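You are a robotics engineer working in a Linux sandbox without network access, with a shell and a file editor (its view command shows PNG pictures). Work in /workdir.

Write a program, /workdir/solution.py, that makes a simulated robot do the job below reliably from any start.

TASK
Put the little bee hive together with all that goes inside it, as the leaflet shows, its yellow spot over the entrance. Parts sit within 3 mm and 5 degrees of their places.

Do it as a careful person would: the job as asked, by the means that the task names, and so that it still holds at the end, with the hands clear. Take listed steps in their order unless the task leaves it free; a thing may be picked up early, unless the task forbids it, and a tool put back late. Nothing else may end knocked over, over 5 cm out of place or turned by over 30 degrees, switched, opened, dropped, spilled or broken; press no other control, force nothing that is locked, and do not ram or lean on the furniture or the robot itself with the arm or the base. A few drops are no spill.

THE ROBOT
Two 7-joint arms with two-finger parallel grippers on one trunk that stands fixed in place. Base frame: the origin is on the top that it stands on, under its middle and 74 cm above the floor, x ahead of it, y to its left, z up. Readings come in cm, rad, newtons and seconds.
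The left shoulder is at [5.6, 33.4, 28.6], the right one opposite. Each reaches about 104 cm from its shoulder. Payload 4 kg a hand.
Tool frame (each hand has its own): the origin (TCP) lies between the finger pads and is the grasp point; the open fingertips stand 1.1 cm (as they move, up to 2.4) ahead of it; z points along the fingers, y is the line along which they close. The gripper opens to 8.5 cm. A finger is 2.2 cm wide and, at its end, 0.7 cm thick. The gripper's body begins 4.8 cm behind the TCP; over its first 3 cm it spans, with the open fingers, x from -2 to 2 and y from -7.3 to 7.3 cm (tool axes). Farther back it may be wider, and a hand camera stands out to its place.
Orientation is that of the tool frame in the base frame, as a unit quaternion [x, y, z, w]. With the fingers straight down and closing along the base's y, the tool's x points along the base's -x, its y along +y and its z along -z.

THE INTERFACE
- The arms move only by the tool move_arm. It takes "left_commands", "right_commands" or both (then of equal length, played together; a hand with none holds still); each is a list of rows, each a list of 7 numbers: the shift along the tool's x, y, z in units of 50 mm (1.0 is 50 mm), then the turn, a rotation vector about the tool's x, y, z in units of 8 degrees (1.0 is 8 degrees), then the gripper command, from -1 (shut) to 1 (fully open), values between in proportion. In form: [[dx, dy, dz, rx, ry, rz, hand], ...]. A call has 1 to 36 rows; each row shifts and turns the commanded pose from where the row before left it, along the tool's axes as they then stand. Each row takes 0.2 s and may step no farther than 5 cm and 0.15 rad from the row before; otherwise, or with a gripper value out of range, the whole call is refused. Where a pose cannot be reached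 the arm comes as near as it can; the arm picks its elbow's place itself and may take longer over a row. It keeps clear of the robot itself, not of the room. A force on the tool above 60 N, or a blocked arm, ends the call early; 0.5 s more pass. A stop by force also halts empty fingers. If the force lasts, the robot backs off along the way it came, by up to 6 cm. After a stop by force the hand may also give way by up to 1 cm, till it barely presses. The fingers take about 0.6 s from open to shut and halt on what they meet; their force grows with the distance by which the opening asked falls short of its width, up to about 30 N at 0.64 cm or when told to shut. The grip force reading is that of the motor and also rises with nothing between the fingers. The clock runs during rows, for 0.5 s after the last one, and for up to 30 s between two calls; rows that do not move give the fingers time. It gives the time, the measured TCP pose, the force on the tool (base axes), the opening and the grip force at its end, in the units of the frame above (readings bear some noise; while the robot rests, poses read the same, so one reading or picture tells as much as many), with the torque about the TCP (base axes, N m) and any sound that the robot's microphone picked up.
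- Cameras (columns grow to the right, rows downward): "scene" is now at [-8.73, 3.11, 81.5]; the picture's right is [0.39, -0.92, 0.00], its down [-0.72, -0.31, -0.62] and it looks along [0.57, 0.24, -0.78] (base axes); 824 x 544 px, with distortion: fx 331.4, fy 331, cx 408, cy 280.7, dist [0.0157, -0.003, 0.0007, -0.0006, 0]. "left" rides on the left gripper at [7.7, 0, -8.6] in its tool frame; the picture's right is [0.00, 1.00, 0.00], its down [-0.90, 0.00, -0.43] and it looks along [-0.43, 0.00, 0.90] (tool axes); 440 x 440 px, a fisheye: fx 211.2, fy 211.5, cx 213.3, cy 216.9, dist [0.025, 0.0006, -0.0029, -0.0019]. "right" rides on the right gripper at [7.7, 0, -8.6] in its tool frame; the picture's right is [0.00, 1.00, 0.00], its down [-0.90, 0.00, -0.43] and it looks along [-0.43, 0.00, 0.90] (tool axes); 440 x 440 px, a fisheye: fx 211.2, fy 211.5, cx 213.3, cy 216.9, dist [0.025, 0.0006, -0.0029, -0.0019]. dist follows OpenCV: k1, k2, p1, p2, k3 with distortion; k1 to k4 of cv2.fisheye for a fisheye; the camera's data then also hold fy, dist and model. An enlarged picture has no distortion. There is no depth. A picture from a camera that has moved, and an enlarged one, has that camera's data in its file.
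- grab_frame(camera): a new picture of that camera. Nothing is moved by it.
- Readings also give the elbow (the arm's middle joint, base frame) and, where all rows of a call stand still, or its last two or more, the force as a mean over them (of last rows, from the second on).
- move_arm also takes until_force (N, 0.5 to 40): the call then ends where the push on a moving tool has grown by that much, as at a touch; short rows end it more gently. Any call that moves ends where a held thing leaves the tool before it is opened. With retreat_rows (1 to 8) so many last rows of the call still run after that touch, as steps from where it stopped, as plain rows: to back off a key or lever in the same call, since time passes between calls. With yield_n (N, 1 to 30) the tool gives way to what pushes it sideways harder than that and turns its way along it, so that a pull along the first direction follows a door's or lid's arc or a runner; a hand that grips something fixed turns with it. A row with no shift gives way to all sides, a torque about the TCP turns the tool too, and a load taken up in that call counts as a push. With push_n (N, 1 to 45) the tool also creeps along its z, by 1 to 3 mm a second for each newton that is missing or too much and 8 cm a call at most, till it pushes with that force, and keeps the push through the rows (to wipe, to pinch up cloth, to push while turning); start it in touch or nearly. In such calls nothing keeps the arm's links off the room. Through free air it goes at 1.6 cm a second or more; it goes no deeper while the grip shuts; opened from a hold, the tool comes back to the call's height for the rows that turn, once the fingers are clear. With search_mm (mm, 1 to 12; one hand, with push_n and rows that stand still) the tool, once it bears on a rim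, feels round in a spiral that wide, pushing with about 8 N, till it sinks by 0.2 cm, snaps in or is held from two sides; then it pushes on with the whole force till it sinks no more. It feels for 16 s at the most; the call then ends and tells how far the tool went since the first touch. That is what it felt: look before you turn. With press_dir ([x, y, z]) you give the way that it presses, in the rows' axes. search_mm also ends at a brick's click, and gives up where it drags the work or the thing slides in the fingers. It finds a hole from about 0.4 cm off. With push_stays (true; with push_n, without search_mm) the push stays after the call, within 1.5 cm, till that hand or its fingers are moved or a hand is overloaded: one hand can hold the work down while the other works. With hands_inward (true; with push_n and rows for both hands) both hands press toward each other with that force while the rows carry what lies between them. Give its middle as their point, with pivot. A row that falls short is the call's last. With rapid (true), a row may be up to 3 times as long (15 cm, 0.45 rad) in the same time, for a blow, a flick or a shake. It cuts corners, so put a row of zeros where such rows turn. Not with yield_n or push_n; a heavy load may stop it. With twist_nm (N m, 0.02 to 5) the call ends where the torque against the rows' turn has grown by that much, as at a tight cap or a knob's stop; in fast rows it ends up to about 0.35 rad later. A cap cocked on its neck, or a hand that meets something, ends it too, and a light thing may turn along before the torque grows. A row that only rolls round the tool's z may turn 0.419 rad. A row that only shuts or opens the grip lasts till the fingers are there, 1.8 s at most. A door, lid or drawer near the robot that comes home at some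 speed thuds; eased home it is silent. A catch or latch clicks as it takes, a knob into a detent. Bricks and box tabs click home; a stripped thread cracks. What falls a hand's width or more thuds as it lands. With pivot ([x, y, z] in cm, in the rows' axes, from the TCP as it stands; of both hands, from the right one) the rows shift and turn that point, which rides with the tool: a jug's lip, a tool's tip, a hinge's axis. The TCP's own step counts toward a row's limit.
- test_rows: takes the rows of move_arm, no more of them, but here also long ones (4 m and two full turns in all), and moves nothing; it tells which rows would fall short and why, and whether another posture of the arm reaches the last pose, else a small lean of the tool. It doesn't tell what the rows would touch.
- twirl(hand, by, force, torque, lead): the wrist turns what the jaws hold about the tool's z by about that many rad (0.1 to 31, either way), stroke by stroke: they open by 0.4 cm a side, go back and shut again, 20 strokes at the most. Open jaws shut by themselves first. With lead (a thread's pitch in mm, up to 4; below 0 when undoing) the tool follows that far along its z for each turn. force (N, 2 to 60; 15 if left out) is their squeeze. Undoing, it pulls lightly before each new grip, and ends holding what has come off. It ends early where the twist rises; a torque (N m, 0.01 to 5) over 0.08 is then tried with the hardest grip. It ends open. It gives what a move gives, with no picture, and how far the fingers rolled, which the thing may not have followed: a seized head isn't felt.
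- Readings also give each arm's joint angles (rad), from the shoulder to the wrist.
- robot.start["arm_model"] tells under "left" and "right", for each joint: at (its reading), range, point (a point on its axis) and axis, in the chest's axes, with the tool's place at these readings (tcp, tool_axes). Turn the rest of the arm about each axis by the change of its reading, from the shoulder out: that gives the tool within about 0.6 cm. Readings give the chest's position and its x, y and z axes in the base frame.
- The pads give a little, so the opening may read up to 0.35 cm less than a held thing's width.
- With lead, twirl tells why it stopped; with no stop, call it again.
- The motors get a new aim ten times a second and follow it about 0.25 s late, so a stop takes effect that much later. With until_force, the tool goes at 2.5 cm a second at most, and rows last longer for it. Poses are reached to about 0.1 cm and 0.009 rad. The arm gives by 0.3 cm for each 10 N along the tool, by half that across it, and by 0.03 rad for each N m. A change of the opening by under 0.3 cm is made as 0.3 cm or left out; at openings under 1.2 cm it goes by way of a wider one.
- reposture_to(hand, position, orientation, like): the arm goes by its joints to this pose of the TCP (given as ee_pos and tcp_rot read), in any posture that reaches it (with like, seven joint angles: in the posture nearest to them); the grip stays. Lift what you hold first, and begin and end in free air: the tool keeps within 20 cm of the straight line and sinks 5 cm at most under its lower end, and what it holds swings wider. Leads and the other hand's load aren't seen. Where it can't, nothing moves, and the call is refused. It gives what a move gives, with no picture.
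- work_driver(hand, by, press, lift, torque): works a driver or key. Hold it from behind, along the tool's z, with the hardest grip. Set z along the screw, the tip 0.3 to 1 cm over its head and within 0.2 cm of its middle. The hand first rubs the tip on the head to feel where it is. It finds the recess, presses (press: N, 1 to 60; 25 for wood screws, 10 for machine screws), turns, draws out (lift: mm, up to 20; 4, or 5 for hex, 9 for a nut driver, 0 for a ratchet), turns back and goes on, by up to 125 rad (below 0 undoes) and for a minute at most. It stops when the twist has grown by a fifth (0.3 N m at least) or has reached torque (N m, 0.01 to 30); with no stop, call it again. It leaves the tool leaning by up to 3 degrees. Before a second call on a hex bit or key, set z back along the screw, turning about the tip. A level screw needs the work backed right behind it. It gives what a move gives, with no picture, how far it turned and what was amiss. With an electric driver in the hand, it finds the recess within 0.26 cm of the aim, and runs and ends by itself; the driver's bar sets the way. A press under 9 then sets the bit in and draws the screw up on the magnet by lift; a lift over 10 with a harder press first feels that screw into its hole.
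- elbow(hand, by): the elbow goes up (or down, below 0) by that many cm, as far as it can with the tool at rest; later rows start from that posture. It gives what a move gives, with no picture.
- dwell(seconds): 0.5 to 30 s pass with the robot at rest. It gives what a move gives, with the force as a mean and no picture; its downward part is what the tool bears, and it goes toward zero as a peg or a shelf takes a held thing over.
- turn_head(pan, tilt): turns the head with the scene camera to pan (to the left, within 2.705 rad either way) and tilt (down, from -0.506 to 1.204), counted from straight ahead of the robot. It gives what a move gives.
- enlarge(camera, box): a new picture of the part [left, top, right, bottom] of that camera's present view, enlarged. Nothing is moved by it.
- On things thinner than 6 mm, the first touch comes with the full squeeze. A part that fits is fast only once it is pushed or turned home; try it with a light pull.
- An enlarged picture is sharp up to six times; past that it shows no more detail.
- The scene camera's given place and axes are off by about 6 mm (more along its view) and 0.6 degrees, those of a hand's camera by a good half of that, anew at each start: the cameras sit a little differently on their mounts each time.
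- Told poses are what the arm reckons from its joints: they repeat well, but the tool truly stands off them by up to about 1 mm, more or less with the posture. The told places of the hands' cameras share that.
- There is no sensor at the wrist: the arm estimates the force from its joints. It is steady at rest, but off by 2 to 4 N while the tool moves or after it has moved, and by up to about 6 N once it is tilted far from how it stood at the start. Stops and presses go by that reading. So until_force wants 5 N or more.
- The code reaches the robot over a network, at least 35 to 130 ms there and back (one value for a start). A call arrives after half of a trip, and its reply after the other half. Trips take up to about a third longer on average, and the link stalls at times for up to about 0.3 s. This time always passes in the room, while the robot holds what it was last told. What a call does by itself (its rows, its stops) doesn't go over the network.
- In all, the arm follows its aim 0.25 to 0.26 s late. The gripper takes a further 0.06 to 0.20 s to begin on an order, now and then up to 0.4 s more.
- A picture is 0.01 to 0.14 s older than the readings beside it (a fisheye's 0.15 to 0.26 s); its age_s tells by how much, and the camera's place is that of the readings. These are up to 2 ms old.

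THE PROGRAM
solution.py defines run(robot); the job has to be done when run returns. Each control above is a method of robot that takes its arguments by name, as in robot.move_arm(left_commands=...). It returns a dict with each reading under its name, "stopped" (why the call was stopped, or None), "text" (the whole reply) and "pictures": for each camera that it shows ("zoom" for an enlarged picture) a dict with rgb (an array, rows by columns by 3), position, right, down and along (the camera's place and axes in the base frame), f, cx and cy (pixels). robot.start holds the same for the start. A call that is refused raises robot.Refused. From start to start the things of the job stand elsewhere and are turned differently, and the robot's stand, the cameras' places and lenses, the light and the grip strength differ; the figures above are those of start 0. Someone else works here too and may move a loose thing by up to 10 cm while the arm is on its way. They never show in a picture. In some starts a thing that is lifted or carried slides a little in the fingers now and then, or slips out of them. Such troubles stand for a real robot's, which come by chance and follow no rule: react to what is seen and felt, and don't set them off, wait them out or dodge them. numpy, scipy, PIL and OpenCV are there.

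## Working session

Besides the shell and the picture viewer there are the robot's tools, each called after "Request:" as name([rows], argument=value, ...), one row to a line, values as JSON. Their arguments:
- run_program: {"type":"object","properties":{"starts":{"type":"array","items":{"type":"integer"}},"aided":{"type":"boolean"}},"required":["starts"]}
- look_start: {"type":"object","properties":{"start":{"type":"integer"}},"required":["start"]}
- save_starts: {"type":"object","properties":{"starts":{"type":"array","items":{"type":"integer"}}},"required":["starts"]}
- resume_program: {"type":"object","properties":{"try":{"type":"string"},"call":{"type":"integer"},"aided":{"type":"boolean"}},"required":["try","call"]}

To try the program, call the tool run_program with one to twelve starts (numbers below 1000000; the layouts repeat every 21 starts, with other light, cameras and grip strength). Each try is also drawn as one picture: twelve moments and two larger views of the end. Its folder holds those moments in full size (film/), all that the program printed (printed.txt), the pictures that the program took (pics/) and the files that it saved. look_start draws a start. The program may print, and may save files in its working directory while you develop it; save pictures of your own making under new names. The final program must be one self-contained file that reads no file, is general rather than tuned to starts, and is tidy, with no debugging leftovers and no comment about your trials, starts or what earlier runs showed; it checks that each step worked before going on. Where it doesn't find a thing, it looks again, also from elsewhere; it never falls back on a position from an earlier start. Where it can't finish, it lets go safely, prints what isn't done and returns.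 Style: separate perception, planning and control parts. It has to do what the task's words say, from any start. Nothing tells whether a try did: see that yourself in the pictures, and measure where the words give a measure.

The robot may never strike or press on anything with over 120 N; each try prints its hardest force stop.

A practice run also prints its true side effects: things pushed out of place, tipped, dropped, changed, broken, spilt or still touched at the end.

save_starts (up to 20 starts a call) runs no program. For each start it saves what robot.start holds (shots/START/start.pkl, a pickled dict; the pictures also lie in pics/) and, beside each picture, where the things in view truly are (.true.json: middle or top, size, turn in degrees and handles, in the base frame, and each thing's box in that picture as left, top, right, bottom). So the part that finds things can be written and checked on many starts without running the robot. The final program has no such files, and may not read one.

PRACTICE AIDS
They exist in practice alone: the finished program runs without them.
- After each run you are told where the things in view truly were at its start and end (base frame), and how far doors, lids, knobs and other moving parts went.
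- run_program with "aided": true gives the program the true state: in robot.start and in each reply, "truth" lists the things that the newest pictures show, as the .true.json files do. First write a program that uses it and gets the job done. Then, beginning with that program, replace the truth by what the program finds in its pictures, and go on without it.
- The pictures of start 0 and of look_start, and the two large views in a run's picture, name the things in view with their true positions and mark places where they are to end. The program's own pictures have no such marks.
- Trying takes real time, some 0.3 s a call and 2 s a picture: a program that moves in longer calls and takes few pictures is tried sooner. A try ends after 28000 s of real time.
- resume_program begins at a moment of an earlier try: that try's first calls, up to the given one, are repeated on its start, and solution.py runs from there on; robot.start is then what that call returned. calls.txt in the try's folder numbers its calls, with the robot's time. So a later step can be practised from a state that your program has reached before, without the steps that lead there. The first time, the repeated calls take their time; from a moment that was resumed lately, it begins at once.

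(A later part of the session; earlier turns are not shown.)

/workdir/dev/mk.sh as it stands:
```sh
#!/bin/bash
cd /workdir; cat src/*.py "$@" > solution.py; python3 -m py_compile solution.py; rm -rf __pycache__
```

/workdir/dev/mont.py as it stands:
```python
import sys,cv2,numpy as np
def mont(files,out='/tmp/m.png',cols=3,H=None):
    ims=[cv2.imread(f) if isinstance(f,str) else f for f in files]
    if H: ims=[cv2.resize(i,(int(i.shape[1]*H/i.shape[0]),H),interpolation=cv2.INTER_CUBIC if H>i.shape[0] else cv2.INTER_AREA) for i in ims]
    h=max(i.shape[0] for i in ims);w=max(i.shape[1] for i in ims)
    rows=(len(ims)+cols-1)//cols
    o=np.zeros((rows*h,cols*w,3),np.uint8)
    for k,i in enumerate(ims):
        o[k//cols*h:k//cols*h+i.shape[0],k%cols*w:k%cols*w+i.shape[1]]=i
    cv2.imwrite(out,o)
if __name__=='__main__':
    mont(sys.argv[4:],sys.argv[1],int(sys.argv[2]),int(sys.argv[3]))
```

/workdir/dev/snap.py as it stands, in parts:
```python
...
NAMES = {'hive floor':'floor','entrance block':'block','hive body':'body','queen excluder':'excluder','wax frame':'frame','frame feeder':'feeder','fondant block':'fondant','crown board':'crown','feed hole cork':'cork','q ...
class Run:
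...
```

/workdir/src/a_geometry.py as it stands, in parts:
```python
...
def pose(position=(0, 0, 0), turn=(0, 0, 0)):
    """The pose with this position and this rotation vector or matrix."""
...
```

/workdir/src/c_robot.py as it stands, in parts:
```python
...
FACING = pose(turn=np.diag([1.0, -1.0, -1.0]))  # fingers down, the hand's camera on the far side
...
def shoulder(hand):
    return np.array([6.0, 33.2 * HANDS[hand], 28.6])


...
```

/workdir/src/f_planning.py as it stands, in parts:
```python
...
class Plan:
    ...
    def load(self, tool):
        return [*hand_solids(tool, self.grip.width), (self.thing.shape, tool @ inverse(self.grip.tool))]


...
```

```bash
cd /workdir; awk '$2>374 && $2<392' runs/019_start1103/calls.txt; awk '$2>1560 && $2<1612' runs/019_start1102/calls.txt | head -40 | tr '\n' ';'; python3 - <<'E'
import pickle,glob
s=pickle.load(open(sorted(glob.glob('shots/*/start.pkl'))[0],'rb'))
for h in('left','right'): print([j['range'] for j in s['arm_model'][h]['joints']] if 'joints' in s['arm_model'][h] else s['arm_model'][h])
E
awk '$1>1590' runs/019_start1102/log.txt | grep -v 'feel True\|settle\|align True' | cut -c1-210 | head -70
```

```text
147 375.8 s move_arm
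148 376.0 s grab_frame
149 376.1 s enlarge
150 376.3 s enlarge
151 378.8 s move_arm
152 380.9 s move_arm
153 381.1 s grab_frame
154 381.2 s enlarge
155 381.4 s enlarge
156 386.4 s move_arm
157 391.3 s move_arm
158 391.5 s enlarge
159 391.6 s enlarge
692 1560.4 s move_arm;693 1560.4 s grab_frame;694 1560.5 s enlarge;695 1562.4 s move_arm;696 1563.8 s move_arm;697 1570.8 s move_arm;698 1575.9 s move_arm;699 1576.0 s grab_frame;700 1576.1 s grab_frame;701 1576.1 s enlarge;702 1580.4 s move_arm;703 1583.5 s move_arm;704 1583.6 s grab_frame;705 1583.7 s enlarge;706 1585.5 s move_arm;707 1586.5 s move_arm;708 1590.1 s move_arm;709 1596.4 s move_arm;710 1597.8 s move_arm;711 1605.8 s move_arm;712 1607.8 s move_arm;713 1607.8 s grab_frame;714 1607.9 s enlarge;715 1607.9 s enlarge;716 1611.7 s move_arm;717 1611.8 s grab_frame;718 1611.8 s enlarge;719 1611.9 s enlarge;{'at': [-0.72292, 0.50213, -1.53432, 1.66382, 0.50423, 1.47114, 2.27992], 'range': [[-3.05433, 3.05433], [-2.19911, 2.19911], [-3.05433, 3.05433], [0.03491, 2.53073], [-3.05433, 3.05433], [-2.04204, 2.04204], [-3.05433, 3.05433]], 'point': [[6.0, 33.0, -12.83], [5.64, 33.4, 0.0], [12.82, 40.58, 18.45], [20.0, 46.89, 37.19], [33.12, 30.77, 35.44], [39.98, 22.77, 34.39], [39.97, 22.75, 17.65]], 'axis': [[0.0, 0.0, -1.0], [-0.6615, 0.7499, 0.0], [0.3609, 0.3184, 0.8766], [0.6328, 0.6069, -0.4809], [0.6486, -0.7547, -0.0989], [0.7584, 0.6518, -0.0002], [0.0002, -0.0006, -1.0]], 'slides': [False, False, False, False, False, False, False], 'tcp': [39.97, 22.74, 3.44], 'tool_axes': [[-1.0, -0.0009, -0.0002], [-0.0009, 1.0, -0.0006], [0.0002, -0.0006, -1.0]]}
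{'at': [-0.25499, 0.44803, 0.46792, 1.47044, -0.20612, 1.27165, -2.39773], 'range': [[-3.05433, 3.05433], [-2.19911, 2.19911], [-3.05433, 3.05433], [0.03491, 2.53073], [-3.05433, 3.05433], [-2.04204, 2.04204], [-3.05433, 3.05433]], 'point': [[6.0, -33.0, -12.83], [5.86, -33.52, 0.0], [14.52, -36.44, 18.97], [23.73, -38.25, 37.8], [38.79, -51.25, 31.54], [46.25, -58.09, 28.43], [46.27, -58.08, 11.68]], 'axis': [[0.0, 0.0, 1.0], [0.2522, 0.9677, 0.0], [-0.4192, 0.1092, -0.9013], [0.6185, 0.7611, -0.1954], [-0.7033, 0.6471, 0.2943], [0.6772, 0.7358, 0.0002], [-0.0004, 0.0001, 1.0]], 'slides': [False, False, False, False, False, False, False], 'tcp': [46.27, -58.08, -2.52], 'tool_axes': [[-1.0, 0.0001, -0.0004], [0.0001, 1.0, -0.0001], [0.0004, -0.0001, -1.0]]}
1596.4 !! handed over roof
1596.4  > carry
1607.8   #156 measure True roof [51.81 12.59 23.07] [-1.6  0.2  1. ] moved [-0.04 -0.22 -0.21] ev 0.86 [0.88, 0.88, 0.85] hive 0.82 true [51.9, 12.6, 23.1] y91.0 t1 err [-0.09 -0.01 -0.03] cpu 2.1
1607.8    held miss [-0.05 -0.3   6.77] tilt 1.6 turn 1.0 true [-0.1  -0.2   6.75]
1611.7   #157 measure True roof [51.86 12.81 21.56] [-0.1 -0.1  0. ] moved [-0.    0.02  0.02] ev 0.86 [0.86, 0.86, 0.86] hive 0.82 true [51.9, 12.8, 21.6] y90.0 t0 err [-0.04  0.01 -0.04] cpu 2.3
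1611.7    held miss [ 0.01 -0.06  5.26] tilt 0.2 turn 0.1 true [-0.1   0.    5.25]
1622.0  slide True
1623.7    stop: stopped in row 6 (right hand): the force on the tool changed by as much as was asked; the  [[0.0, 0.8, -4.3]]
1625.4    stop: stopped in row 6 (right hand): the force on the tool changed by as much as was asked; the  [[0.1, 1.2, -3.4]]
1625.4    feel False [-0.03 -0.01  1.16] F [ 0.1  1.2 -3.4]
1625.4   #158 measure True roof [51.83 12.87 17.37] [ 0.1 -0.2 -0.1] moved [-0.    0.01  0.01] ev 0.86 [0.9, 0.87, 0.84] hive 0.83 true [51.9, 12.9, 17.4] y90.0 t0 err [-0.07 -0.03 -0.03] cpu 2.1
1625.4    held miss [-0.07 -0.05  1.07] tilt 0.2 turn 0.0 true [-0.1   0.1   1.05]
1625.4 !! lower failed roof [-0.07 -0.05  1.07] tilt 0.2 turn 0.0
1630.7   #159 measure True roof [51.76 12.85 21.6 ] [-0.7  0.3 -0.2] moved [ 0.02 -0.01 -0.07] ev 0.85 [0.9, 0.85, 0.84] hive 0.82 true [51.8, 12.9, 21.7] y90.0 t0 err [-0.04 -0.05 -0.1 ] cpu 2.0
1630.7    held miss [ 0.   -0.01  5.3 ] tilt 0.8 turn 0.2 true [-0.02  0.1   5.35]
1640.5  slide True
1642.2    stop: stopped in row 6 (right hand): the force on the tool changed by as much as was asked; the  [[-1.4, 0.5, -1.8]]
1643.9    stop: stopped in row 6 (right hand): the force on the tool changed by as much as was asked; the  [[-0.8, 0.5, -2.3]]
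1643.9    feel False [-0.01 -0.03  1.12] F [-0.8  0.5 -2.3]
1643.9   #160 measure True roof [51.75 12.81 17.37] [ 0.1 -0.5 -0. ] moved [-0.03 -0.01  0.05] ev 0.85 [0.91, 0.87, 0.82] hive 0.83 true [51.8, 12.8, 17.4] y90.0 t1 err [-0.05  0.01 -0.03] cpu 2.0
1643.9    held miss [-0.07 -0.13  1.07] tilt 0.4 turn 0.0 true [-0.02  0.    1.05]
1643.9 !! lower failed roof [-0.07 -0.13  1.07] tilt 0.4 turn 0.0
1649.1   #161 measure True roof [51.96 12.88 21.58] [-0.3  0.1 -0.1] moved [ 0.01 -0.01 -0.05] ev 0.85 [0.87, 0.85, 0.85] hive 0.81 true [52.1, 12.9, 21.7] y90.0 t0 err [-0.14 -0.02 -0.12] cpu 2.0
1649.1    held miss [0.05 0.02 5.28] tilt 0.4 turn 0.0 true [0.12 0.1  5.35]
1656.0  slide True
1657.7    stop: stopped in row 6 (right hand): the force on the tool changed by as much as was asked; the  [[-1.3, -1.1, -3.1]]
1659.5    stop: stopped in row 6 (right hand): the force on the tool changed by as much as was asked; the  [[-1.7, -0.8, -1.8]]
1659.5    feel False [-0.01 -0.08  1.09] F [-1.7 -0.8 -1.8]
1659.5   #162 measure True roof [51.89 12.78 17.36] [ 0.3 -0.1  0.1] moved [-0.01 -0.    0.06] ev 0.86 [0.91, 0.86, 0.85] hive 0.83 true [52.0, 12.8, 17.4] y90.0 t0 err [-0.11 -0.02 -0.04] cpu 1.9
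1659.5    held miss [-0.09 -0.16  1.06] tilt 0.3 turn 0.2 true [0.02 0.   1.05]
1659.5 !! lower failed roof [-0.09 -0.16  1.06] tilt 0.3 turn 0.2
1664.5   #163 measure True roof [51.88 12.88 21.55] [-0.1  0.1  0.1] moved [ 0.    0.   -0.01] ev 0.86 [0.87, 0.86, 0.85] hive 0.81 true [52.0, 12.9, 21.6] y90.0 t0 err [-0.12 -0.02 -0.05] cpu 2.0
1664.5    held miss [0.04 0.02 5.25] tilt 0.2 turn 0.1 true [0.1  0.1  5.25]
1671.5  slide True
1673.2    stop: stopped in row 6 (right hand): the force on the tool changed by as much as was asked; the  [[-0.3, -0.2, -4.0]]
1675.0    stop: stopped in row 6 (right hand): the force on the tool changed by as much as was asked; the  [[-0.5, 0.3, -3.5]]
1675.0    feel False [-0.04 -0.08  1.17] F [-0.5  0.3 -3.5]
1675.0   #164 measure True roof [51.79 12.83 17.36] [0.3 0.1 0.2] moved [ 0.01  0.04 -0.  ] ev 0.86 [0.91, 0.87, 0.85] hive 0.83 true [51.9, 12.8, 17.4] y90.0 t0 err [-0.11  0.03 -0.04] cpu 1.9
1675.0    held miss [-0.11 -0.11  1.06] tilt 0.3 turn 0.2 true [0.   0.   1.05]
1675.0 !! lower failed roof [-0.11 -0.11  1.06] tilt 0.3 turn 0.2
1680.0   #165 measure True roof [51.81 12.76 21.67] [-0.3  0.   0.1] moved [-0.01 -0.02 -0.02] ev 0.86 [0.87, 0.86, 0.86] hive 0.81 true [51.9, 12.8, 21.7] y90.0 t0 err [-0.09 -0.04 -0.03] cpu 2.0
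1680.0    held miss [-0.04 -0.04  5.38] tilt 0.4 turn 0.1 true [0.   0.08 5.35]
1689.7  slide True
1691.4    stop: stopped in row 6 (right hand): the force on the tool changed by as much as was asked; the  [[0.2, 0.6, -1.9]]
1693.1    stop: stopped in row 6 (right hand): the force on the tool changed by as much as was asked; the  [[0.0, 0.7, -1.4]]
1693.1    feel False [-0.01 -0.07  1.15] F [ 0.   0.7 -1.4]
1693.1   #166 measure True roof [51.84 12.74 17.35] [ 0.4 -0.2  0.1] moved [-0.01  0.01  0.  ] ev 0.86 [0.91, 0.86, 0.84] hive 0.83 true [51.9, 12.7, 17.4] y90.0 t1 err [-0.06  0.04 -0.05] cpu 1.9
1693.1    held miss [-0.05 -0.12  1.05] tilt 0.3 turn 0.2 true [ 0.   -0.02  1.05]
1693.1 !! lower failed roof [-0.05 -0.12  1.05] tilt 0.3 turn 0.2
1698.2   #167 measure True roof [51.85 13.06 21.63] [ 0.3 -0.3  0.1] moved [ 0.04 -0.03 -0.03] ev 0.84 [0.87, 0.84, 0.82] hive 0.82 true [51.9, 13.1, 21.7] y90.0 t1 err [-0.05 -0.04 -0.07] cpu 1.9
1698.2    held miss [0.02 0.09 5.33] tilt 0.4 turn 0.2 true [0.   0.22 5.35]
1707.0  slide True
1708.7    stop: stopped in row 5 (right hand): the force on the tool changed by as much as was asked; the  [[-1.2, 0.6, 0.2]]
1710.4    stop: stopped in row 6 (right hand): the force on the tool changed by as much as was asked; the  [[0.2, -0.1, 0.1]]
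1710.4    feel False [-0.08 -0.06  1.14] F [ 0.2 -0.1  0.1]
1710.4   #168 measure True roof [51.69 12.93 17.39] [-0.3  0.3 -0.1] moved [-0.05  0.02  0.06] ev 0.87 [0.91, 0.86, 0.87] hive 0.82 true [51.8, 12.9, 17.4] y90.0 t0 err [-0.11  0.03 -0.01] cpu 1.9
1710.4    held miss [-0.2  -0.08  1.09] tilt 0.5 turn 0.0 true [-0.1   0.02  1.05]
1710.4 !! lower failed roof [-0.2  -0.08  1.09] tilt 0.5 turn 0.0
1714.7 !! Setback insert the part does not go in
1714.7  > put_down
1714.7  > carry
1722.6 !! SHORT go right [-0.46 -0.76  1.78] 2.05
1722.6 !! Setback carry the arm falls short
1722.6  > put_down
1722.6  > carry
1728.9  > let_go
1731.8  > search
1734.8 !! SHORT go right [ 0.52  0.65 -0.02] 1.08
1741.4 !! SHORT go right [-0.03  0.02  0.09] 1.14
1741.4   #169 recover True roof [ 48.87 -21.17   4.34] [0.1 0.3 0. ] moved [-0.03 -0.02 -0.06] ev 0.88 [0.91, 0.87, 0.91, 0.87]  true [48.9, -21.1, 4.5] y90.0 t0 err [-0.03 -0.07 -0.16] cpu 20.5
```

```bash
cd /workdir; awk '$1>1060 && $1<1135' runs/019_start1102/log.txt | grep -v 'feel True\|settle\|align True' | cut -c1-200; echo ...; awk '$1>1741' runs/019_start1102/log.txt | grep -v 'feel True\|settle\|align True\|slide True\|held miss\|stop: stopped in row . \|measure True\|lower failed\|feel False' | cut -c1-210 | head -50
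```

```text
1066.2 !! INJECT crown 27 at [45.65, 12.93, 21.39]
1066.2 !! Setback go the part slipped out
1066.2  > back_off
1068.5  > search
1089.3   #107 recover True crown [51.4  13.01 15.89] [-0.  -4.3 -0.1] moved [-0.35  0.1  -0.48] ev 0.92 [0.93, 0.93, 0.91, 0.9]  true [51.5, 12.9, 15.8] y90.0 t4 err [-0.1   0.11  0.09] cpu 18.2
1089.3 !! found crown [51.4  13.01 15.89] [-0.  -4.3 -0.1] rr [-0.1   0.11  0.09]
1089.3  plan left [-0. -4. 90.] [ 0. -0. 90.] w 0.6 open 2.6
1089.3  > pick
1116.1   #108 refresh cpu 0.2 [0.77 9.   0.76 0.76 0.93 0.8  9.   9.   9.   9.   9.   9.   0.68 9.   0.8  0.75]
1116.1   #109 confirm True crown [51.46 13.   15.82] [ 0.1 -4.5 -0.1] moved [ 0.05 -0.01 -0.06] ev 0.91 [0.9, 0.92, 0.92, 0.89]  true [51.5, 12.9, 15.8] y90.0 t4 err [-0.04  0.1   0.02] cpu 1.4
1122.0   #110 confirm True crown [51.56 13.03 15.72] [ 0.4 -4.5  0. ] moved [ 0.1   0.03 -0.11] ev 0.88 [0.88, 0.88]  true [51.5, 12.9, 15.8] y90.0 t4 err [ 0.06  0.13 -0.08] cpu 0.7
1124.0  grasped 0.6 28.2 F [ 0.8 -0.1 -0.7]
1124.0  > carry
1126.9   #111 measure True crown [51.85 12.89 18.69] [ 0.   0.  -0.1] moved [-0.02 -0.   -0.06] ev 0.88 [0.88, 0.89, 0.88] hive 0.86 true [51.9, 12.8, 18.7] y90.0 t0 err [-0.05  0.09 -0.01] cpu 1.8
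1126.9    held miss [-0.05 -0.08  3.35] tilt 0.1 turn 0.1 true [-0.09 -0.1   3.35]
1130.5   #112 measure True crown [51.88 12.95 17.01] [ 0.1 -0.  -0.1] moved [-0.01  0.01 -0.01] ev 0.87 [0.85, 0.88, 0.88] hive 0.85 true [51.9, 12.9, 17.0] y90.0 t0 err [-0.02  0.05  0.01] cpu 1.9
1130.5    held miss [-0.03 -0.02  1.66] tilt 0.0 turn 0.1 true [-0.09  0.    1.65]
...
1741.4 !! SHORT go right [-0.03  0.02  0.09] 1.14
1741.4   #169 recover True roof [ 48.87 -21.17   4.34] [0.1 0.3 0. ] moved [-0.03 -0.02 -0.06] ev 0.88 [0.91, 0.87, 0.91, 0.87]  true [48.9, -21.1, 4.5] y90.0 t0 err [-0.03 -0.07 -0.16] cpu 20.5
1741.4 !! found roof [ 48.87 -21.17   4.34] [0.1 0.3 0. ] rr [-0.03 -0.07 -0.16]
1741.4  plan right [ 8.  0. 90.] [ 8. -0. 90.] w 1.76 open 3.76
1741.4  > pick
1767.0 !! SHORT go right [-0.59 -0.66 -0.07] 1.42
1767.0   #170 refresh cpu 0.1 [0.67 9.   0.72 0.67 0.95 0.71 9.   9.   9.   9.   9.   9.   0.6  9.   0.46 0.37]
1767.0   #171 confirm True roof [ 48.92 -21.15   4.36] [-0.1  0.3 -0. ] moved [0.04 0.02 0.02] ev 0.90 [0.9, 0.9, 0.92, 0.89]  true [48.9, -21.1, 4.5] y90.0 t0 err [ 0.02 -0.05 -0.14] cpu 1.4
1772.9   #172 confirm True roof [ 48.94 -21.13   4.37] [0.1 0.2 0.1] moved [0.02 0.02 0.01] ev 0.91 [0.9, 0.91]  true [48.9, -21.1, 4.5] y90.0 t0 err [ 0.04 -0.03 -0.13] cpu 0.7
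1774.9  grasped 1.8 28.4 F [ 2.3  0.5 -0.3]
1774.9  > carry
1783.0 !! SHORT go right [ 0.58  0.86 -1.88] 2.20
1783.0 !! Setback carry the arm falls short
1783.0  > put_down
1783.0  > carry
1790.6 !! SHORT go right [-0.47 -0.67  1.84] 2.12
1790.6 !! Setback carry the arm falls short
1790.6  > put_down
1790.6  > carry
1796.7  > let_go
1799.6  > search
1802.9 !! SHORT go right [0.5  0.72 0.05] 1.18
1811.7 !! SHORT go right [ 0.01 -0.01 -0.03] 1.19
1811.7   #173 recover True roof [ 48.6  -21.34   4.33] [0.  0.3 0.1] moved [-0.07  0.12 -0.07] ev 0.88 [0.87, 0.91, 0.91, 0.86]  true [48.6, -21.3, 4.5] y90.0 t0 err [-0.   -0.04 -0.17] cpu 19.9
1811.7 !! found roof [ 48.6  -21.34   4.33] [0.  0.3 0.1] rr [-0.   -0.04 -0.17]
1811.7  plan right [  8.   0. -90.] [  8.  -0. -90.] w 1.76 open 3.76
1811.7  > pick
1837.1 !! SHORT go right [-0.49 -0.72  0.06] 1.47
1837.1   #174 refresh cpu 0.1 [0.63 9.   0.74 0.66 0.9  0.7  9.   9.   9.   9.   9.   9.   0.62 9.   0.5  0.53]
1837.1   #175 confirm True roof [ 48.63 -21.34   4.38] [0.1 0.3 0.2] moved [ 0.03 -0.    0.05] ev 0.89 [0.9, 0.9, 0.9, 0.88]  true [48.6, -21.3, 4.5] y90.0 t0 err [ 0.03 -0.04 -0.12] cpu 1.3
1843.1   #176 confirm True roof [ 48.63 -21.34   4.38] [0.1 0.2 0.2] moved [ 0. -0.  0.] ev 0.88 [0.87, 0.89]  true [48.6, -21.3, 4.5] y90.0 t0 err [ 0.03 -0.04 -0.12] cpu 0.7
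1844.9  grasped 1.8 28.6 F [ 1.6 -0.4 -0.3]
1844.9  > carry
1852.9 !! SHORT go right [ 0.6   0.79 -1.84] 2.15
1852.9 !! Setback carry the arm falls short
1852.9  > put_down
1852.9  > carry
1860.5 !! SHORT go right [-0.54 -0.61  1.9 ] 2.15
1860.5 !! Setback carry the arm falls short
1860.5  > put_down
1860.5  > carry
1866.8  > let_go
1869.7  > search
1875.5 !! SHORT go right [0.52 0.68 0.13] 1.73
1880.5 !! SHORT go right [-0.03 -0.03 -0.1 ] 0.79
1880.5   #177 recover True roof [ 48.18 -21.69   4.28] [ 2.4 -3.1  0.6] moved [-0.23  0.05 -0.13] ev 0.88 [0.9, 0.89, 0.89, 0.87]  true [48.2, -21.6, 4.5] y91.0 t4 err [-0.02 -0.09 -0.22] cpu 20.9
1880.5 !! found roof [ 48.18 -21.69   4.28] [ 2.4 -3.1  0.6] rr [-0.02 -0.09 -0.22]
1880.5  plan right [ 17.  -3. -89.] [ 15.  -0. -90.] w 1.76 open 3.76
1880.5  > pick
1912.3 !! SHORT go right [-0.46 -0.7   0.08] 2.02
```

```bash
cd /workdir; awk '$1>1912' runs/019_start1102/log.txt | cut -c1-230 | head -40; echo; awk '$1>1273 && $1<1440' runs/019_start1102/log.txt | grep 'inspect\|lower\|unseat\|stop\|=====\|held miss\|plan' | cut -c1-200; cat runs/019_start1102/printed.txt | head -5
```

```text
1912.3 !! SHORT go right [-0.46 -0.7   0.08] 2.02
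1912.3   #178 refresh cpu 0.1 [0.63 9.   0.73 0.61 0.93 0.7  9.   9.   9.   9.   9.   9.   0.62 9.   0.53 0.54]
1912.3   #179 confirm True roof [ 48.23 -21.68   4.33] [ 2.4 -3.1  0.6] moved [0.05 0.02 0.05] ev 0.89 [0.87, 0.9, 0.92, 0.88]  true [48.2, -21.6, 4.5] y91.0 t4 err [ 0.03 -0.08 -0.17] cpu 1.3
1918.5    feel True [-0.21 -0.18 -0.01] F [-0.2  1.6 -1.9]
1918.5   #180 confirm True roof [ 48.22 -21.7    4.38] [ 2.5 -3.2  0.7] moved [-0.01 -0.03  0.05] ev 0.89 [0.86, 0.9]  true [48.2, -21.6, 4.5] y91.0 t4 err [ 0.02 -0.1  -0.12] cpu 0.7
1920.6  grasped 1.8 29.0 F [ 0.8  1.4 -1.9]
1920.6  > carry
1922.0    feel True [ 0.13  0.14 -0.03] F [-0.2  1.3 -4.2]
1928.9 !! SHORT go right [ 0.51  0.8  -1.91] 2.22
1928.9 !! Setback carry the arm falls short
1928.9 !! Impasse build_in the roof could not be brought to its seat
1928.9 !! SKIP roof
1930.7    stop: stopped in row 6 (right hand): the force on the tool changed by as much as was asked; the  [[1.2, 0.1, -3.3]]
1932.2    stop: stopped in row 5 (right hand): the force on the tool changed by as much as was asked; the  [[1.2, -0.1, -3.1]]
1932.2    feel False [-0.02 -0.05 17.09] F [ 1.2 -0.1 -3.1]
1932.2  > let_go
1935.1 !! heard: thud
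1941.7 !! heard: thud
1941.7 !! SHORT go right [0.2  0.27 1.55] 2.41

1318.0    held miss [-0.03  0.09  3.21] tilt 0.3 turn 0.0 true [0.  0.1 3.2]
1322.0    held miss [-0.02  0.03  1.51] tilt 0.0 turn 0.0 true [0.  0.  1.5]
1327.9    stop: stopped in row 14 (left hand): the force on the tool changed by as much as was asked; the  [[0.0, 2.7, 1.7]]
1330.6    held miss [ 0.05 -0.   -0.01] tilt 0.2 turn 0.0 true [ 0.1  0.  -0. ]
1330.6  lower True
1335.9  inspect [ 0.06  0.02 -0.04] tilt 0.5 turn 0.0 true [ 0.1  0.  -0. ]
1335.9 ===== plug
1335.9  plan left [-0.  0.  0.] [ 0. -0. -0.] w 2.2 open 4.2
1363.3  plan left [-1. -7.  0.] [ 0. -8. -0.] w 2.2 open 4.2
1398.6    held miss [0.05 0.05 4.86] tilt 0.9 turn 0.0 true [ 0.1  -0.05  4.75]
1402.4    held miss [-0.02 -0.02  3.32] tilt 0.8 turn 0.0 true [-0.   -0.05  3.25]
1411.9    held miss [ 0.03 -0.12  0.05] tilt 0.3 turn 0.0 true [-0.   -0.15  0.05]
1411.9  lower True
1417.0  inspect [ 0.07 -0.1  -0.02] tilt 0.4 turn 0.0 true [-0.   -0.15 -0.05]
1417.0 ===== roof
1417.0  plan left [ -0.  -0. -90.] [  0.  -0. -90.] w 1.76 open 3.76
Stopped: the roof could not be brought to its seat. Not in place: roof.
t 1942 pics 433 cpu 716
96 INJECT block 1 at [68.43, 8.64, 9.04]
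109 found block [69.21  8.64  1.6 ] [   0.     0.  -179.5] rr [-0.09  0.14  0.  ]
236 INJECT excluder 11 at [60.36, 2.68, 29.34]
```

```bash
cd /workdir; export OMP_NUM_THREADS=1; python3 - <<'E'
exec(open('/workdir/dev/snap.py').read().split("if __name__")[0])
R=Run('019_start1102')
for n,d in enumerate(R.snaps):
    if 1290<d['t']<1800:
        print(n,int(d['t']),[(NAMES[t['name']],t['centre'],t['tilt']) for t in d['truth'] if NAMES.get(t['name']) in('cork','plug','crown')])
ims=[]
for n in (156,158):
    sc,V,t,d=R.load(n,True)
    ims+=[v.rgb[...,::-1] for v in V]
mont(ims,'/tmp/m.png',3,400)
E
```

```text
127 1300 [('crown', [51.9, 12.9, 15.4], 0), ('plug', [69.5, 17.0, 3.0], 0), ('cork', [61.8, 20.2, 3.2], 0)]
128 1300 [('crown', [51.9, 12.9, 15.4], 0), ('plug', [69.5, 17.0, 3.0], 0), ('cork', [61.8, 20.2, 3.2], 0)]
129 1305 [('crown', [51.9, 12.9, 15.4], 0), ('plug', [69.5, 17.0, 3.0], 0), ('cork', [61.8, 20.2, 3.2], 0)]
130 1318 [('crown', [51.9, 12.9, 15.4], 0), ('plug', [69.5, 17.0, 3.0], 0), ('cork', [51.9, 18.0, 18.9], 0)]
131 1322 [('crown', [51.9, 12.9, 15.4], 0), ('plug', [69.5, 17.0, 3.0], 0), ('cork', [51.9, 17.9, 17.2], 0)]
132 1330 [('crown', [51.9, 12.9, 15.3], 0), ('plug', [69.5, 17.0, 3.0], 0), ('cork', [52.0, 17.9, 15.6], 0)]
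133 1335 [('crown', [51.9, 12.9, 15.4], 0), ('plug', [69.5, 17.0, 3.0], 0), ('cork', [52.0, 17.9, 15.7], 0)]
134 1342 [('crown', [51.9, 12.9, 15.4], 0), ('plug', [69.5, 17.0, 3.0], 0), ('cork', [52.0, 17.9, 15.7], 0)]
135 1342 [('crown', [51.9, 12.9, 15.4], 0), ('plug', [69.5, 17.0, 3.0], 0), ('cork', [52.0, 17.9, 15.7], 0)]
136 1346 [('crown', [51.9, 12.9, 15.4], 0), ('plug', [69.5, 17.0, 3.0], 0), ('cork', [52.0, 17.9, 15.7], 0)]
137 1363 [('crown', [51.9, 12.9, 15.4], 0), ('plug', [69.5, 16.9, 3.0], 0), ('cork', [52.0, 17.9, 15.7], 0)]
138 1384 [('crown', [51.9, 12.9, 15.4], 0), ('plug', [69.5, 16.9, 3.0], 0), ('cork', [52.0, 17.9, 15.7], 0)]
139 1384 [('crown', [51.9, 12.9, 15.4], 0), ('plug', [69.5, 16.9, 3.0], 0), ('cork', [52.0, 17.9, 15.7], 0)]
140 1389 [('crown', [51.9, 12.9, 15.4], 0), ('plug', [69.5, 16.9, 3.0], 0), ('cork', [52.0, 17.9, 15.7], 0)]
141 1398 [('crown', [51.9, 12.9, 15.4], 0), ('plug', [52.0, 10.1, 19.5], 2), ('cork', [52.0, 17.9, 15.7], 0)]
142 1402 [('crown', [51.9, 12.9, 15.4], 0), ('plug', [51.9, 10.1, 18.0], 2), ('cork', [52.0, 17.9, 15.7], 0)]
143 1411 [('crown', [52.0, 12.9, 15.3], 0), ('plug', [52.0, 10.0, 14.7], 1), ('cork', [52.0, 17.9, 15.6], 0)]
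144 1417 [('crown', [52.0, 12.9, 15.4], 0), ('plug', [52.0, 10.0, 14.7], 0), ('cork', [52.0, 17.9, 15.7], 0)]
145 1425 [('crown', [52.0, 12.9, 15.4], 0), ('plug', [52.0, 10.0, 14.7], 0), ('cork', [52.0, 17.9, 15.7], 0)]
146 1425 [('crown', [52.0, 12.9, 15.4], 0), ('plug', [52.0, 10.0, 14.7], 0), ('cork', [52.0, 17.9, 15.7], 0)]
147 1430 [('crown', [52.0, 12.9, 15.4], 0), ('plug', [52.0, 10.0, 14.7], 0), ('cork', [52.0, 17.9, 15.7], 0)]
148 1452 [('crown', [52.0, 12.8, 15.4], 0), ('plug', [51.9, 10.1, 14.7], 0), ('cork', [52.2, 15.7, 16.8], 90)]
149 1486 [('crown', [52.0, 12.8, 15.4], 0), ('plug', [51.9, 10.1, 14.7], 0), ('cork', [52.2, 15.7, 16.8], 90)]
150 1523 [('crown', [52.0, 12.8, 15.4], 0), ('plug', [51.9, 10.1, 14.7], 0), ('cork', [52.2, 15.7, 16.8], 90)]
151 1553 [('crown', [52.0, 12.8, 15.4], 0), ('plug', [51.9, 10.1, 14.7], 0), ('cork', [52.2, 15.7, 16.8], 90)]
152 1553 [('crown', [52.0, 12.8, 15.4], 0), ('plug', [51.9, 10.1, 14.7], 0), ('cork', [52.2, 15.7, 16.8], 90)]
153 1560 [('crown', [52.0, 12.8, 15.4], 0), ('plug', [51.9, 10.1, 14.7], 0), ('cork', [52.2, 15.7, 16.8], 90)]
154 1575 [('crown', [52.0, 12.8, 15.4], 0), ('plug', [51.9, 10.1, 14.7], 0), ('cork', [52.2, 15.7, 16.8], 90)]
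155 1583 [('crown', [52.0, 12.8, 15.4], 0), ('plug', [51.9, 10.1, 14.7], 0), ('cork', [52.2, 15.7, 16.8], 90)]
156 1607 [('crown', [52.0, 12.8, 15.4], 0), ('plug', [51.9, 10.1, 14.7], 0), ('cork', [52.2, 15.7, 16.8], 90)]
157 1611 [('crown', [52.0, 12.8, 15.4], 0), ('plug', [51.9, 10.1, 14.7], 0), ('cork', [52.2, 15.7, 16.8], 90)]
158 1625 [('crown', [52.0, 12.8, 15.4], 0), ('plug', [51.9, 10.1, 14.7], 0), ('cork', [52.2, 15.8, 16.8], 90)]
159 1630 [('crown', [51.9, 12.8, 15.4], 0), ('plug', [51.9, 10.1, 14.7], 0), ('cork', [52.2, 15.7, 16.8], 90)]
160 1643 [('crown', [51.9, 12.8, 15.4], 0), ('plug', [51.9, 10.1, 14.7], 0), ('cork', [52.2, 15.7, 16.7], 90)]
161 1649 [('crown', [51.9, 12.8, 15.4], 0), ('plug', [51.9, 10.1, 14.7], 0), ('cork', [52.2, 15.7, 16.8], 90)]
162 1659 [('crown', [51.9, 12.8, 15.4], 0), ('plug', [51.9, 10.1, 14.7], 0), ('cork', [52.2, 15.7, 16.7], 90)]
163 1664 [('crown', [51.9, 12.8, 15.4], 0), ('plug', [51.9, 10.1, 14.7], 0), ('cork', [52.2, 15.7, 16.8], 90)]
164 1675 [('crown', [51.9, 12.8, 15.4], 0), ('plug', [51.9, 10.1, 14.7], 0), ('cork', [52.2, 15.8, 16.8], 90)]
165 1680 [('crown', [51.9, 12.8, 15.4], 0), ('plug', [51.9, 10.1, 14.7], 0), ('cork', [52.2, 15.8, 16.8], 90)]
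166 1693 [('crown', [51.9, 12.8, 15.4], 0), ('plug', [51.9, 10.1, 14.7], 0), ('cork', [52.2, 15.8, 16.8], 90)]
167 1698 [('crown', [51.9, 12.8, 15.4], 0), ('plug', [51.9, 10.0, 14.7], 0), ('cork', [52.1, 15.6, 16.8], 90)]
168 1710 [('crown', [51.9, 12.8, 15.4], 0), ('plug', [51.9, 10.1, 14.7], 0), ('cork', [52.2, 15.6, 16.7], 90)]
169 1741 [('crown', [51.9, 12.8, 15.4], 0), ('plug', [51.9, 10.1, 14.7], 0), ('cork', [52.1, 15.6, 16.8], 90)]
170 1767 [('crown', [51.9, 12.8, 15.4], 0), ('plug', [51.9, 10.1, 14.7], 0), ('cork', [52.1, 15.6, 16.8], 90)]
171 1767 [('crown', [51.9, 12.8, 15.4], 0), ('plug', [51.9, 10.1, 14.7], 0), ('cork', [52.1, 15.6, 16.8], 90)]
172 1772 [('crown', [51.9, 12.8, 15.4], 0), ('plug', [51.9, 10.1, 14.7], 0), ('cork', [52.1, 15.6, 16.8], 90)]
```

View /tmp/m.png

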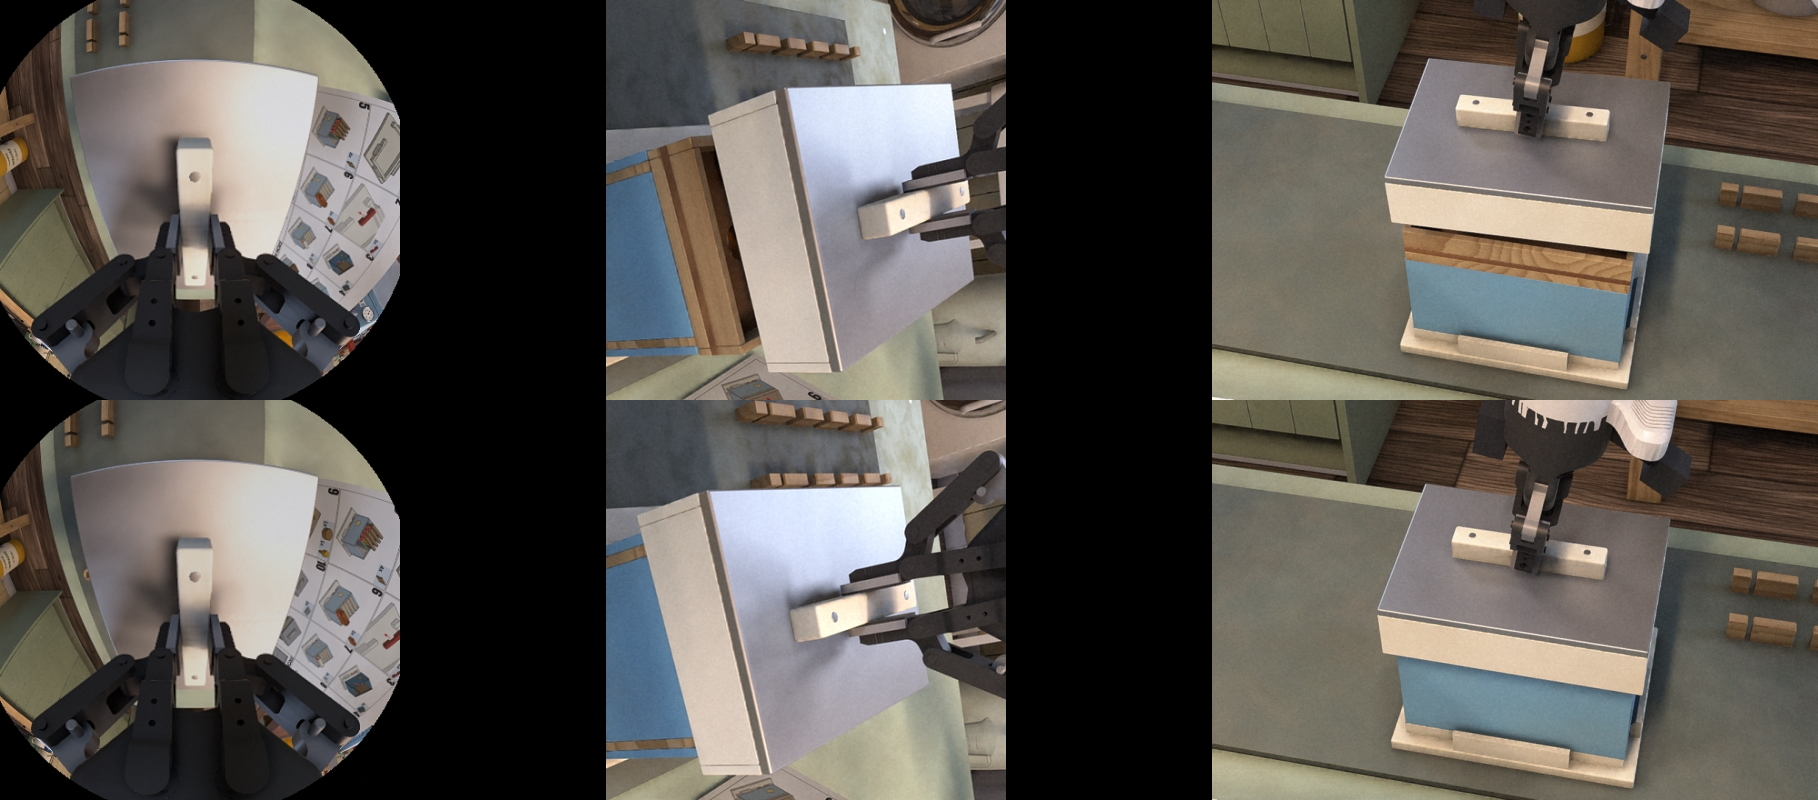

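```bash
cd /workdir; for d in runs/*; do n=${d##*start}; if [ -f $d/log.txt ] && [ $n -lt 1000 ]; then echo -n "${d##*/}:$(grep -c '=====' $d/log.txt) "; grep -h 'slipped' $d/log.txt | head -3 | cut -c1-60 | tr '\n' ';'; echo; fi; done | awk '{printf "%s | ", $0}'; echo; grep -h -B4 -A5 'slipped' runs/0*_start?/log.txt runs/0*_start??/log.txt | grep -v '^--' | cut -c1-170 | head -70
```

```text
012_start0:9  | 012_start1:3  | 012_start2:11  | 012_start3:6  404.4 !! Setback go the part slipped out; | 013_start0:9  | 013_start1:9  | 013_start2:12  648.7 !! Setback go the part slipped out; | 013_start3:12  | 014_start4:13  178.6 !! Setback go the part slipped out; | 014_start5:13  | 014_start6:13  | 014_start7:13  | 016_start2:0  | 016_start3:0  | 016_start4:0  | 016_start6:0  | 018_start10:13  | 018_start11:13  | 018_start8:13  | 018_start9:13  | 
 398.7  > put
 400.2  > carry
 404.4    stop: stopped in row 18 (right hand): the held thing left the tool; the commanded pose is now th [[-1.3, -2.1, 2.0]]
 404.4 !! heard: thud
 404.4 !! Setback go the part slipped out
 404.4  > free_hand
 408.4  > search
 411.2   #48 confirm False frame [57.27  3.38 21.97] [-0.1 -0.   0.3] moved [0. 0. 0.] ev 0.13 [0.05, 0.09, 0.28]  true [50.3, -1.1, 6.2] y90.0 t84 err [ 6.97  4.48 15.77
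 411.2   #49 trace True frame [50.49 -1.19  5.95] [-0.   0.   0.4] moved [ -6.77  -4.57 -16.02] ev 0.68 [0.7, 0.42, 0.83]  true [50.3, -1.1, 6.2] y90.0 t84 err [ 0.19 -0.
 411.2  plan right [ 0. -8.  0.] [ 0. -8.  0.] d 1.7 open 3.4
 643.5  > carry
 644.9    feel True [-0.03  0.02  0.02] F [ 1.5  1.6 -0.6]
 648.7    stop: stopped in row 17 (left hand): the held thing left the tool; the commanded pose is now the [[-0.4, 1.2, 0.5]]
 648.7 !! heard: thud
 648.7 !! Setback go the part slipped out
 648.7  > back_off
 651.0  > search
 662.8   #95 recover True plug [60.16 18.3   3.87] [  -0.5 -173.1   -7.9] moved [  4.12   1.62 -18.33] ev 0.50 [0.57, 0.46, 0.72, 0.0]  true [61.0, 17.9, 3.2] y86.0 t90 e
 662.8 !! found plug [60.16 18.3   3.87] [  -0.5 -173.1   -7.9] rr [-0.84  0.4   0.67]
 662.8 !! Setback plan no hand can take the part as it lies
 175.5  grasped 0.36 15.7 F [ 1.8  0.1 -0.3]
 175.5  > carry
 176.9    feel True [-0.05 -0.03 -0.02] F [ 1.3 -0.1  0. ]
 178.6    stop: stopped in row 6 (right hand): the held thing left the tool; the commanded pose is now the [[0.9, -1.0, 1.1]]
 178.6 !! Setback go the part slipped out
 178.6  > back_off
 181.0  > search
 188.8   #20 recover True excluder [66.82 -1.17  6.95] [-0.   0.  -0.5] moved [  0.43   0.04 -13.11] ev 0.72 [0.92, 0.9, 0.56, 0.85]  true [66.8, -1.0, 7.0] y90.0 t0 err 
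 188.8 !! found excluder [66.82 -1.17  6.95] [-0.   0.  -0.5] rr [ 0.02 -0.17 -0.05]
 188.8  plan right [ -0. -32.  -1.] [ -0. -32.  -0.] w 0.4 open 2.4
```

```bash
cd /workdir; cat > /tmp/exp_tail.py <<'E'

def run(robot):
    np.set_printoptions(precision=2, suppress=True, linewidth=200)
    r=robot.start
    def show(tag,r,full=False):
        print(tag,r['time_s'],r['left_ee_pos'],r['left_joint angles'],r['left_elbow'],r.get('stopped'))
        if full: print('   ',[l for l in r['text'].split('\n') if not l.startswith(('left_','right_','time','chest','head','truth'))][:6])
    show('start',r,True)
    show('still',robot.move_arm(left_commands=[[0]*6+[1]]*2),True)
    show('elbow',robot.elbow(hand='left',by=30),True)
    post=pose((46,46.5,34),-0.26*Y)@pose(turn=-0.96*X)@FACING
    home=pose((52,42,34),-0.26*Y)@FACING
    for goal in (home,post):
        line=goal[:3,3]-shoulder('left')
        try: show('repost',robot.reposture_to(hand='left',position=goal[:3,3].tolist(),orientation=Rotation.from_matrix(goal[:3,:3]).as_quat().tolist(),like=[float(-np.arctan2(line[1],line[0])),.2,0,1.55,0,1.1,0]),True)
        except robot.Refused as e: print('refused',e)
    show('elbow',robot.elbow(hand='left',by=30),True)
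    show('elbow',robot.elbow(hand='left',by=-5),True)
    show('elbow',robot.elbow(hand='left',by=30),True)
E
dev/mk.sh /tmp/exp_tail.py
```

```text
(no output)
```

Request:
resume_program(try="019_start1103", call=156)

```text
start 1103: the program ran to its end; ended at 404 s after 7 calls; force stops 0; side effects: none; picture: runs/020_start1103/film.png
truly, at the start (base frame, cm): entrance block middle [69.5, 13.5, 1.6], turned 90.0 degrees; hive body middle [49.5, -9.0, 5.9], turned 90.0 degrees; wax frame middle [66.5, -21.0, 6.0], turned 90.0 degrees; wax frame middle [66.5, -16.0, 6.0], turned 90.0 degrees; wax frame middle [66.5, -11.0, 6.0], turned 90.0 degrees; wax frame middle [66.5, -6.0, 6.0], turned 90.0 degrees; queen excluder middle [66.5, -1.0, 7.0], turned 90.0 degrees; frame feeder middle [67.0, 34.0, 4.7], turned 90.0 degrees; fondant block middle [68.0, 5.5, 4.3], turned 90.0 degrees; crown board middle [67.0, 50.0, 2.8], turned 90.0 degrees; queen cell plug middle [69.5, 22.0, 3.0], turned 90.0 degrees; feed hole cork middle [69.5, 27.2, 2.0], turned 90.0 degrees; hive roof middle [50.0, 47.0, 4.5], turned 90.0 degrees; hive leaflet middle [29.6, 25.3, 13.3], turned 89.0 degrees; hive floor middle [53.3, 18.0, 2.7], turned 90.0 degrees; hive board middle [58.0, 18.0, 1.8], turned 90.0 degrees
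truly, at the end (base frame, cm): entrance block middle [57.8, 13.5, 2.8], turned 91.0 degrees; hive body middle [52.0, 18.1, 8.5], turned 90.0 degrees; wax frame middle [66.5, -21.0, 6.0], turned 90.0 degrees; wax frame middle [66.5, -16.0, 6.0], turned 90.0 degrees; wax frame middle [66.5, -11.0, 6.0], turned 90.0 degrees; wax frame middle [66.5, -6.0, 6.0], turned 90.0 degrees; queen excluder middle [52.0, 21.1, 8.2], turned 90.0 degrees; frame feeder middle [67.0, 34.0, 4.7], turned 90.0 degrees; fondant block middle [68.0, 5.5, 4.3], turned 90.0 degrees; crown board middle [67.0, 50.0, 2.8], turned 90.0 degrees; queen cell plug middle [69.5, 22.0, 3.0], turned 90.0 degrees; feed hole cork middle [69.5, 27.2, 2.0], turned 90.0 degrees; hive roof middle [50.0, 47.0, 4.5], turned 90.0 degrees; hive leaflet middle [29.6, 25.3, 13.3], turned 89.0 degrees; hive floor middle [53.3, 18.0, 2.7], turned 90.0 degrees; hive board middle [58.0, 18.0, 1.8], turned 90.0 degrees
start 386.4 [48.61, 38.92, 30.08] [-3.058, -0.764, -1.847, 1.492, -1.063, 2.051, 1.267] [35.29, 29.18, 58.49] None
    ['left hand out of reach, approached as far as the arm can: row 11 (row 11: joint 1, 6 at its end (1 is at the shoulder); short by 2.9 cm and 0.105 rad)', "left joints allow a turn about the tool's z of: [1.745, -4.189]"]
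still 387.4 [48.61, 38.91, 30.08] [-3.058, -0.764, -1.847, 1.492, -1.063, 2.051, 1.265] [35.29, 29.18, 58.49] None
    ["left joints allow a turn about the tool's z of: [1.745, -4.189]"]
elbow 388.4 [48.61, 38.91, 30.08] [-3.058, -0.764, -1.847, 1.492, -1.063, 2.051, 1.265] [35.29, 29.18, 58.49] None
    ['left hand out of reach, approached as far as the arm can: row 1']
repost 396.1 [51.96, 41.96, 33.99] [-0.375, 0.202, -0.178, 1.564, -0.017, 1.122, 0.209] [13.48, 36.61, 69.79] None
    []
repost 398.9 [45.96, 46.53, 34.04] [-1.134, 0.66, -0.538, 1.36, -0.539, 1.674, 0.826] [16.21, 56.4, 62.0] None
    []
elbow 400.1 [45.96, 46.47, 34.01] [-1.068, 0.635, -0.414, 1.363, -0.593, 1.707, 0.876] [17.39, 54.99, 62.61] None
    ['left hand out of reach, approached as far as the arm can: row 1']
elbow 402.1 [45.98, 46.49, 33.98] [-1.326, 0.799, -0.981, 1.351, -0.3, 1.569, 0.599] [12.38, 62.1, 58.28] None
    []
elbow 404.1 [45.97, 46.45, 33.98] [-1.066, 0.635, -0.41, 1.363, -0.595, 1.707, 0.878] [17.5, 55.0, 62.62] None
    ['left hand out of reach, approached as far as the arm can: row 1']
```

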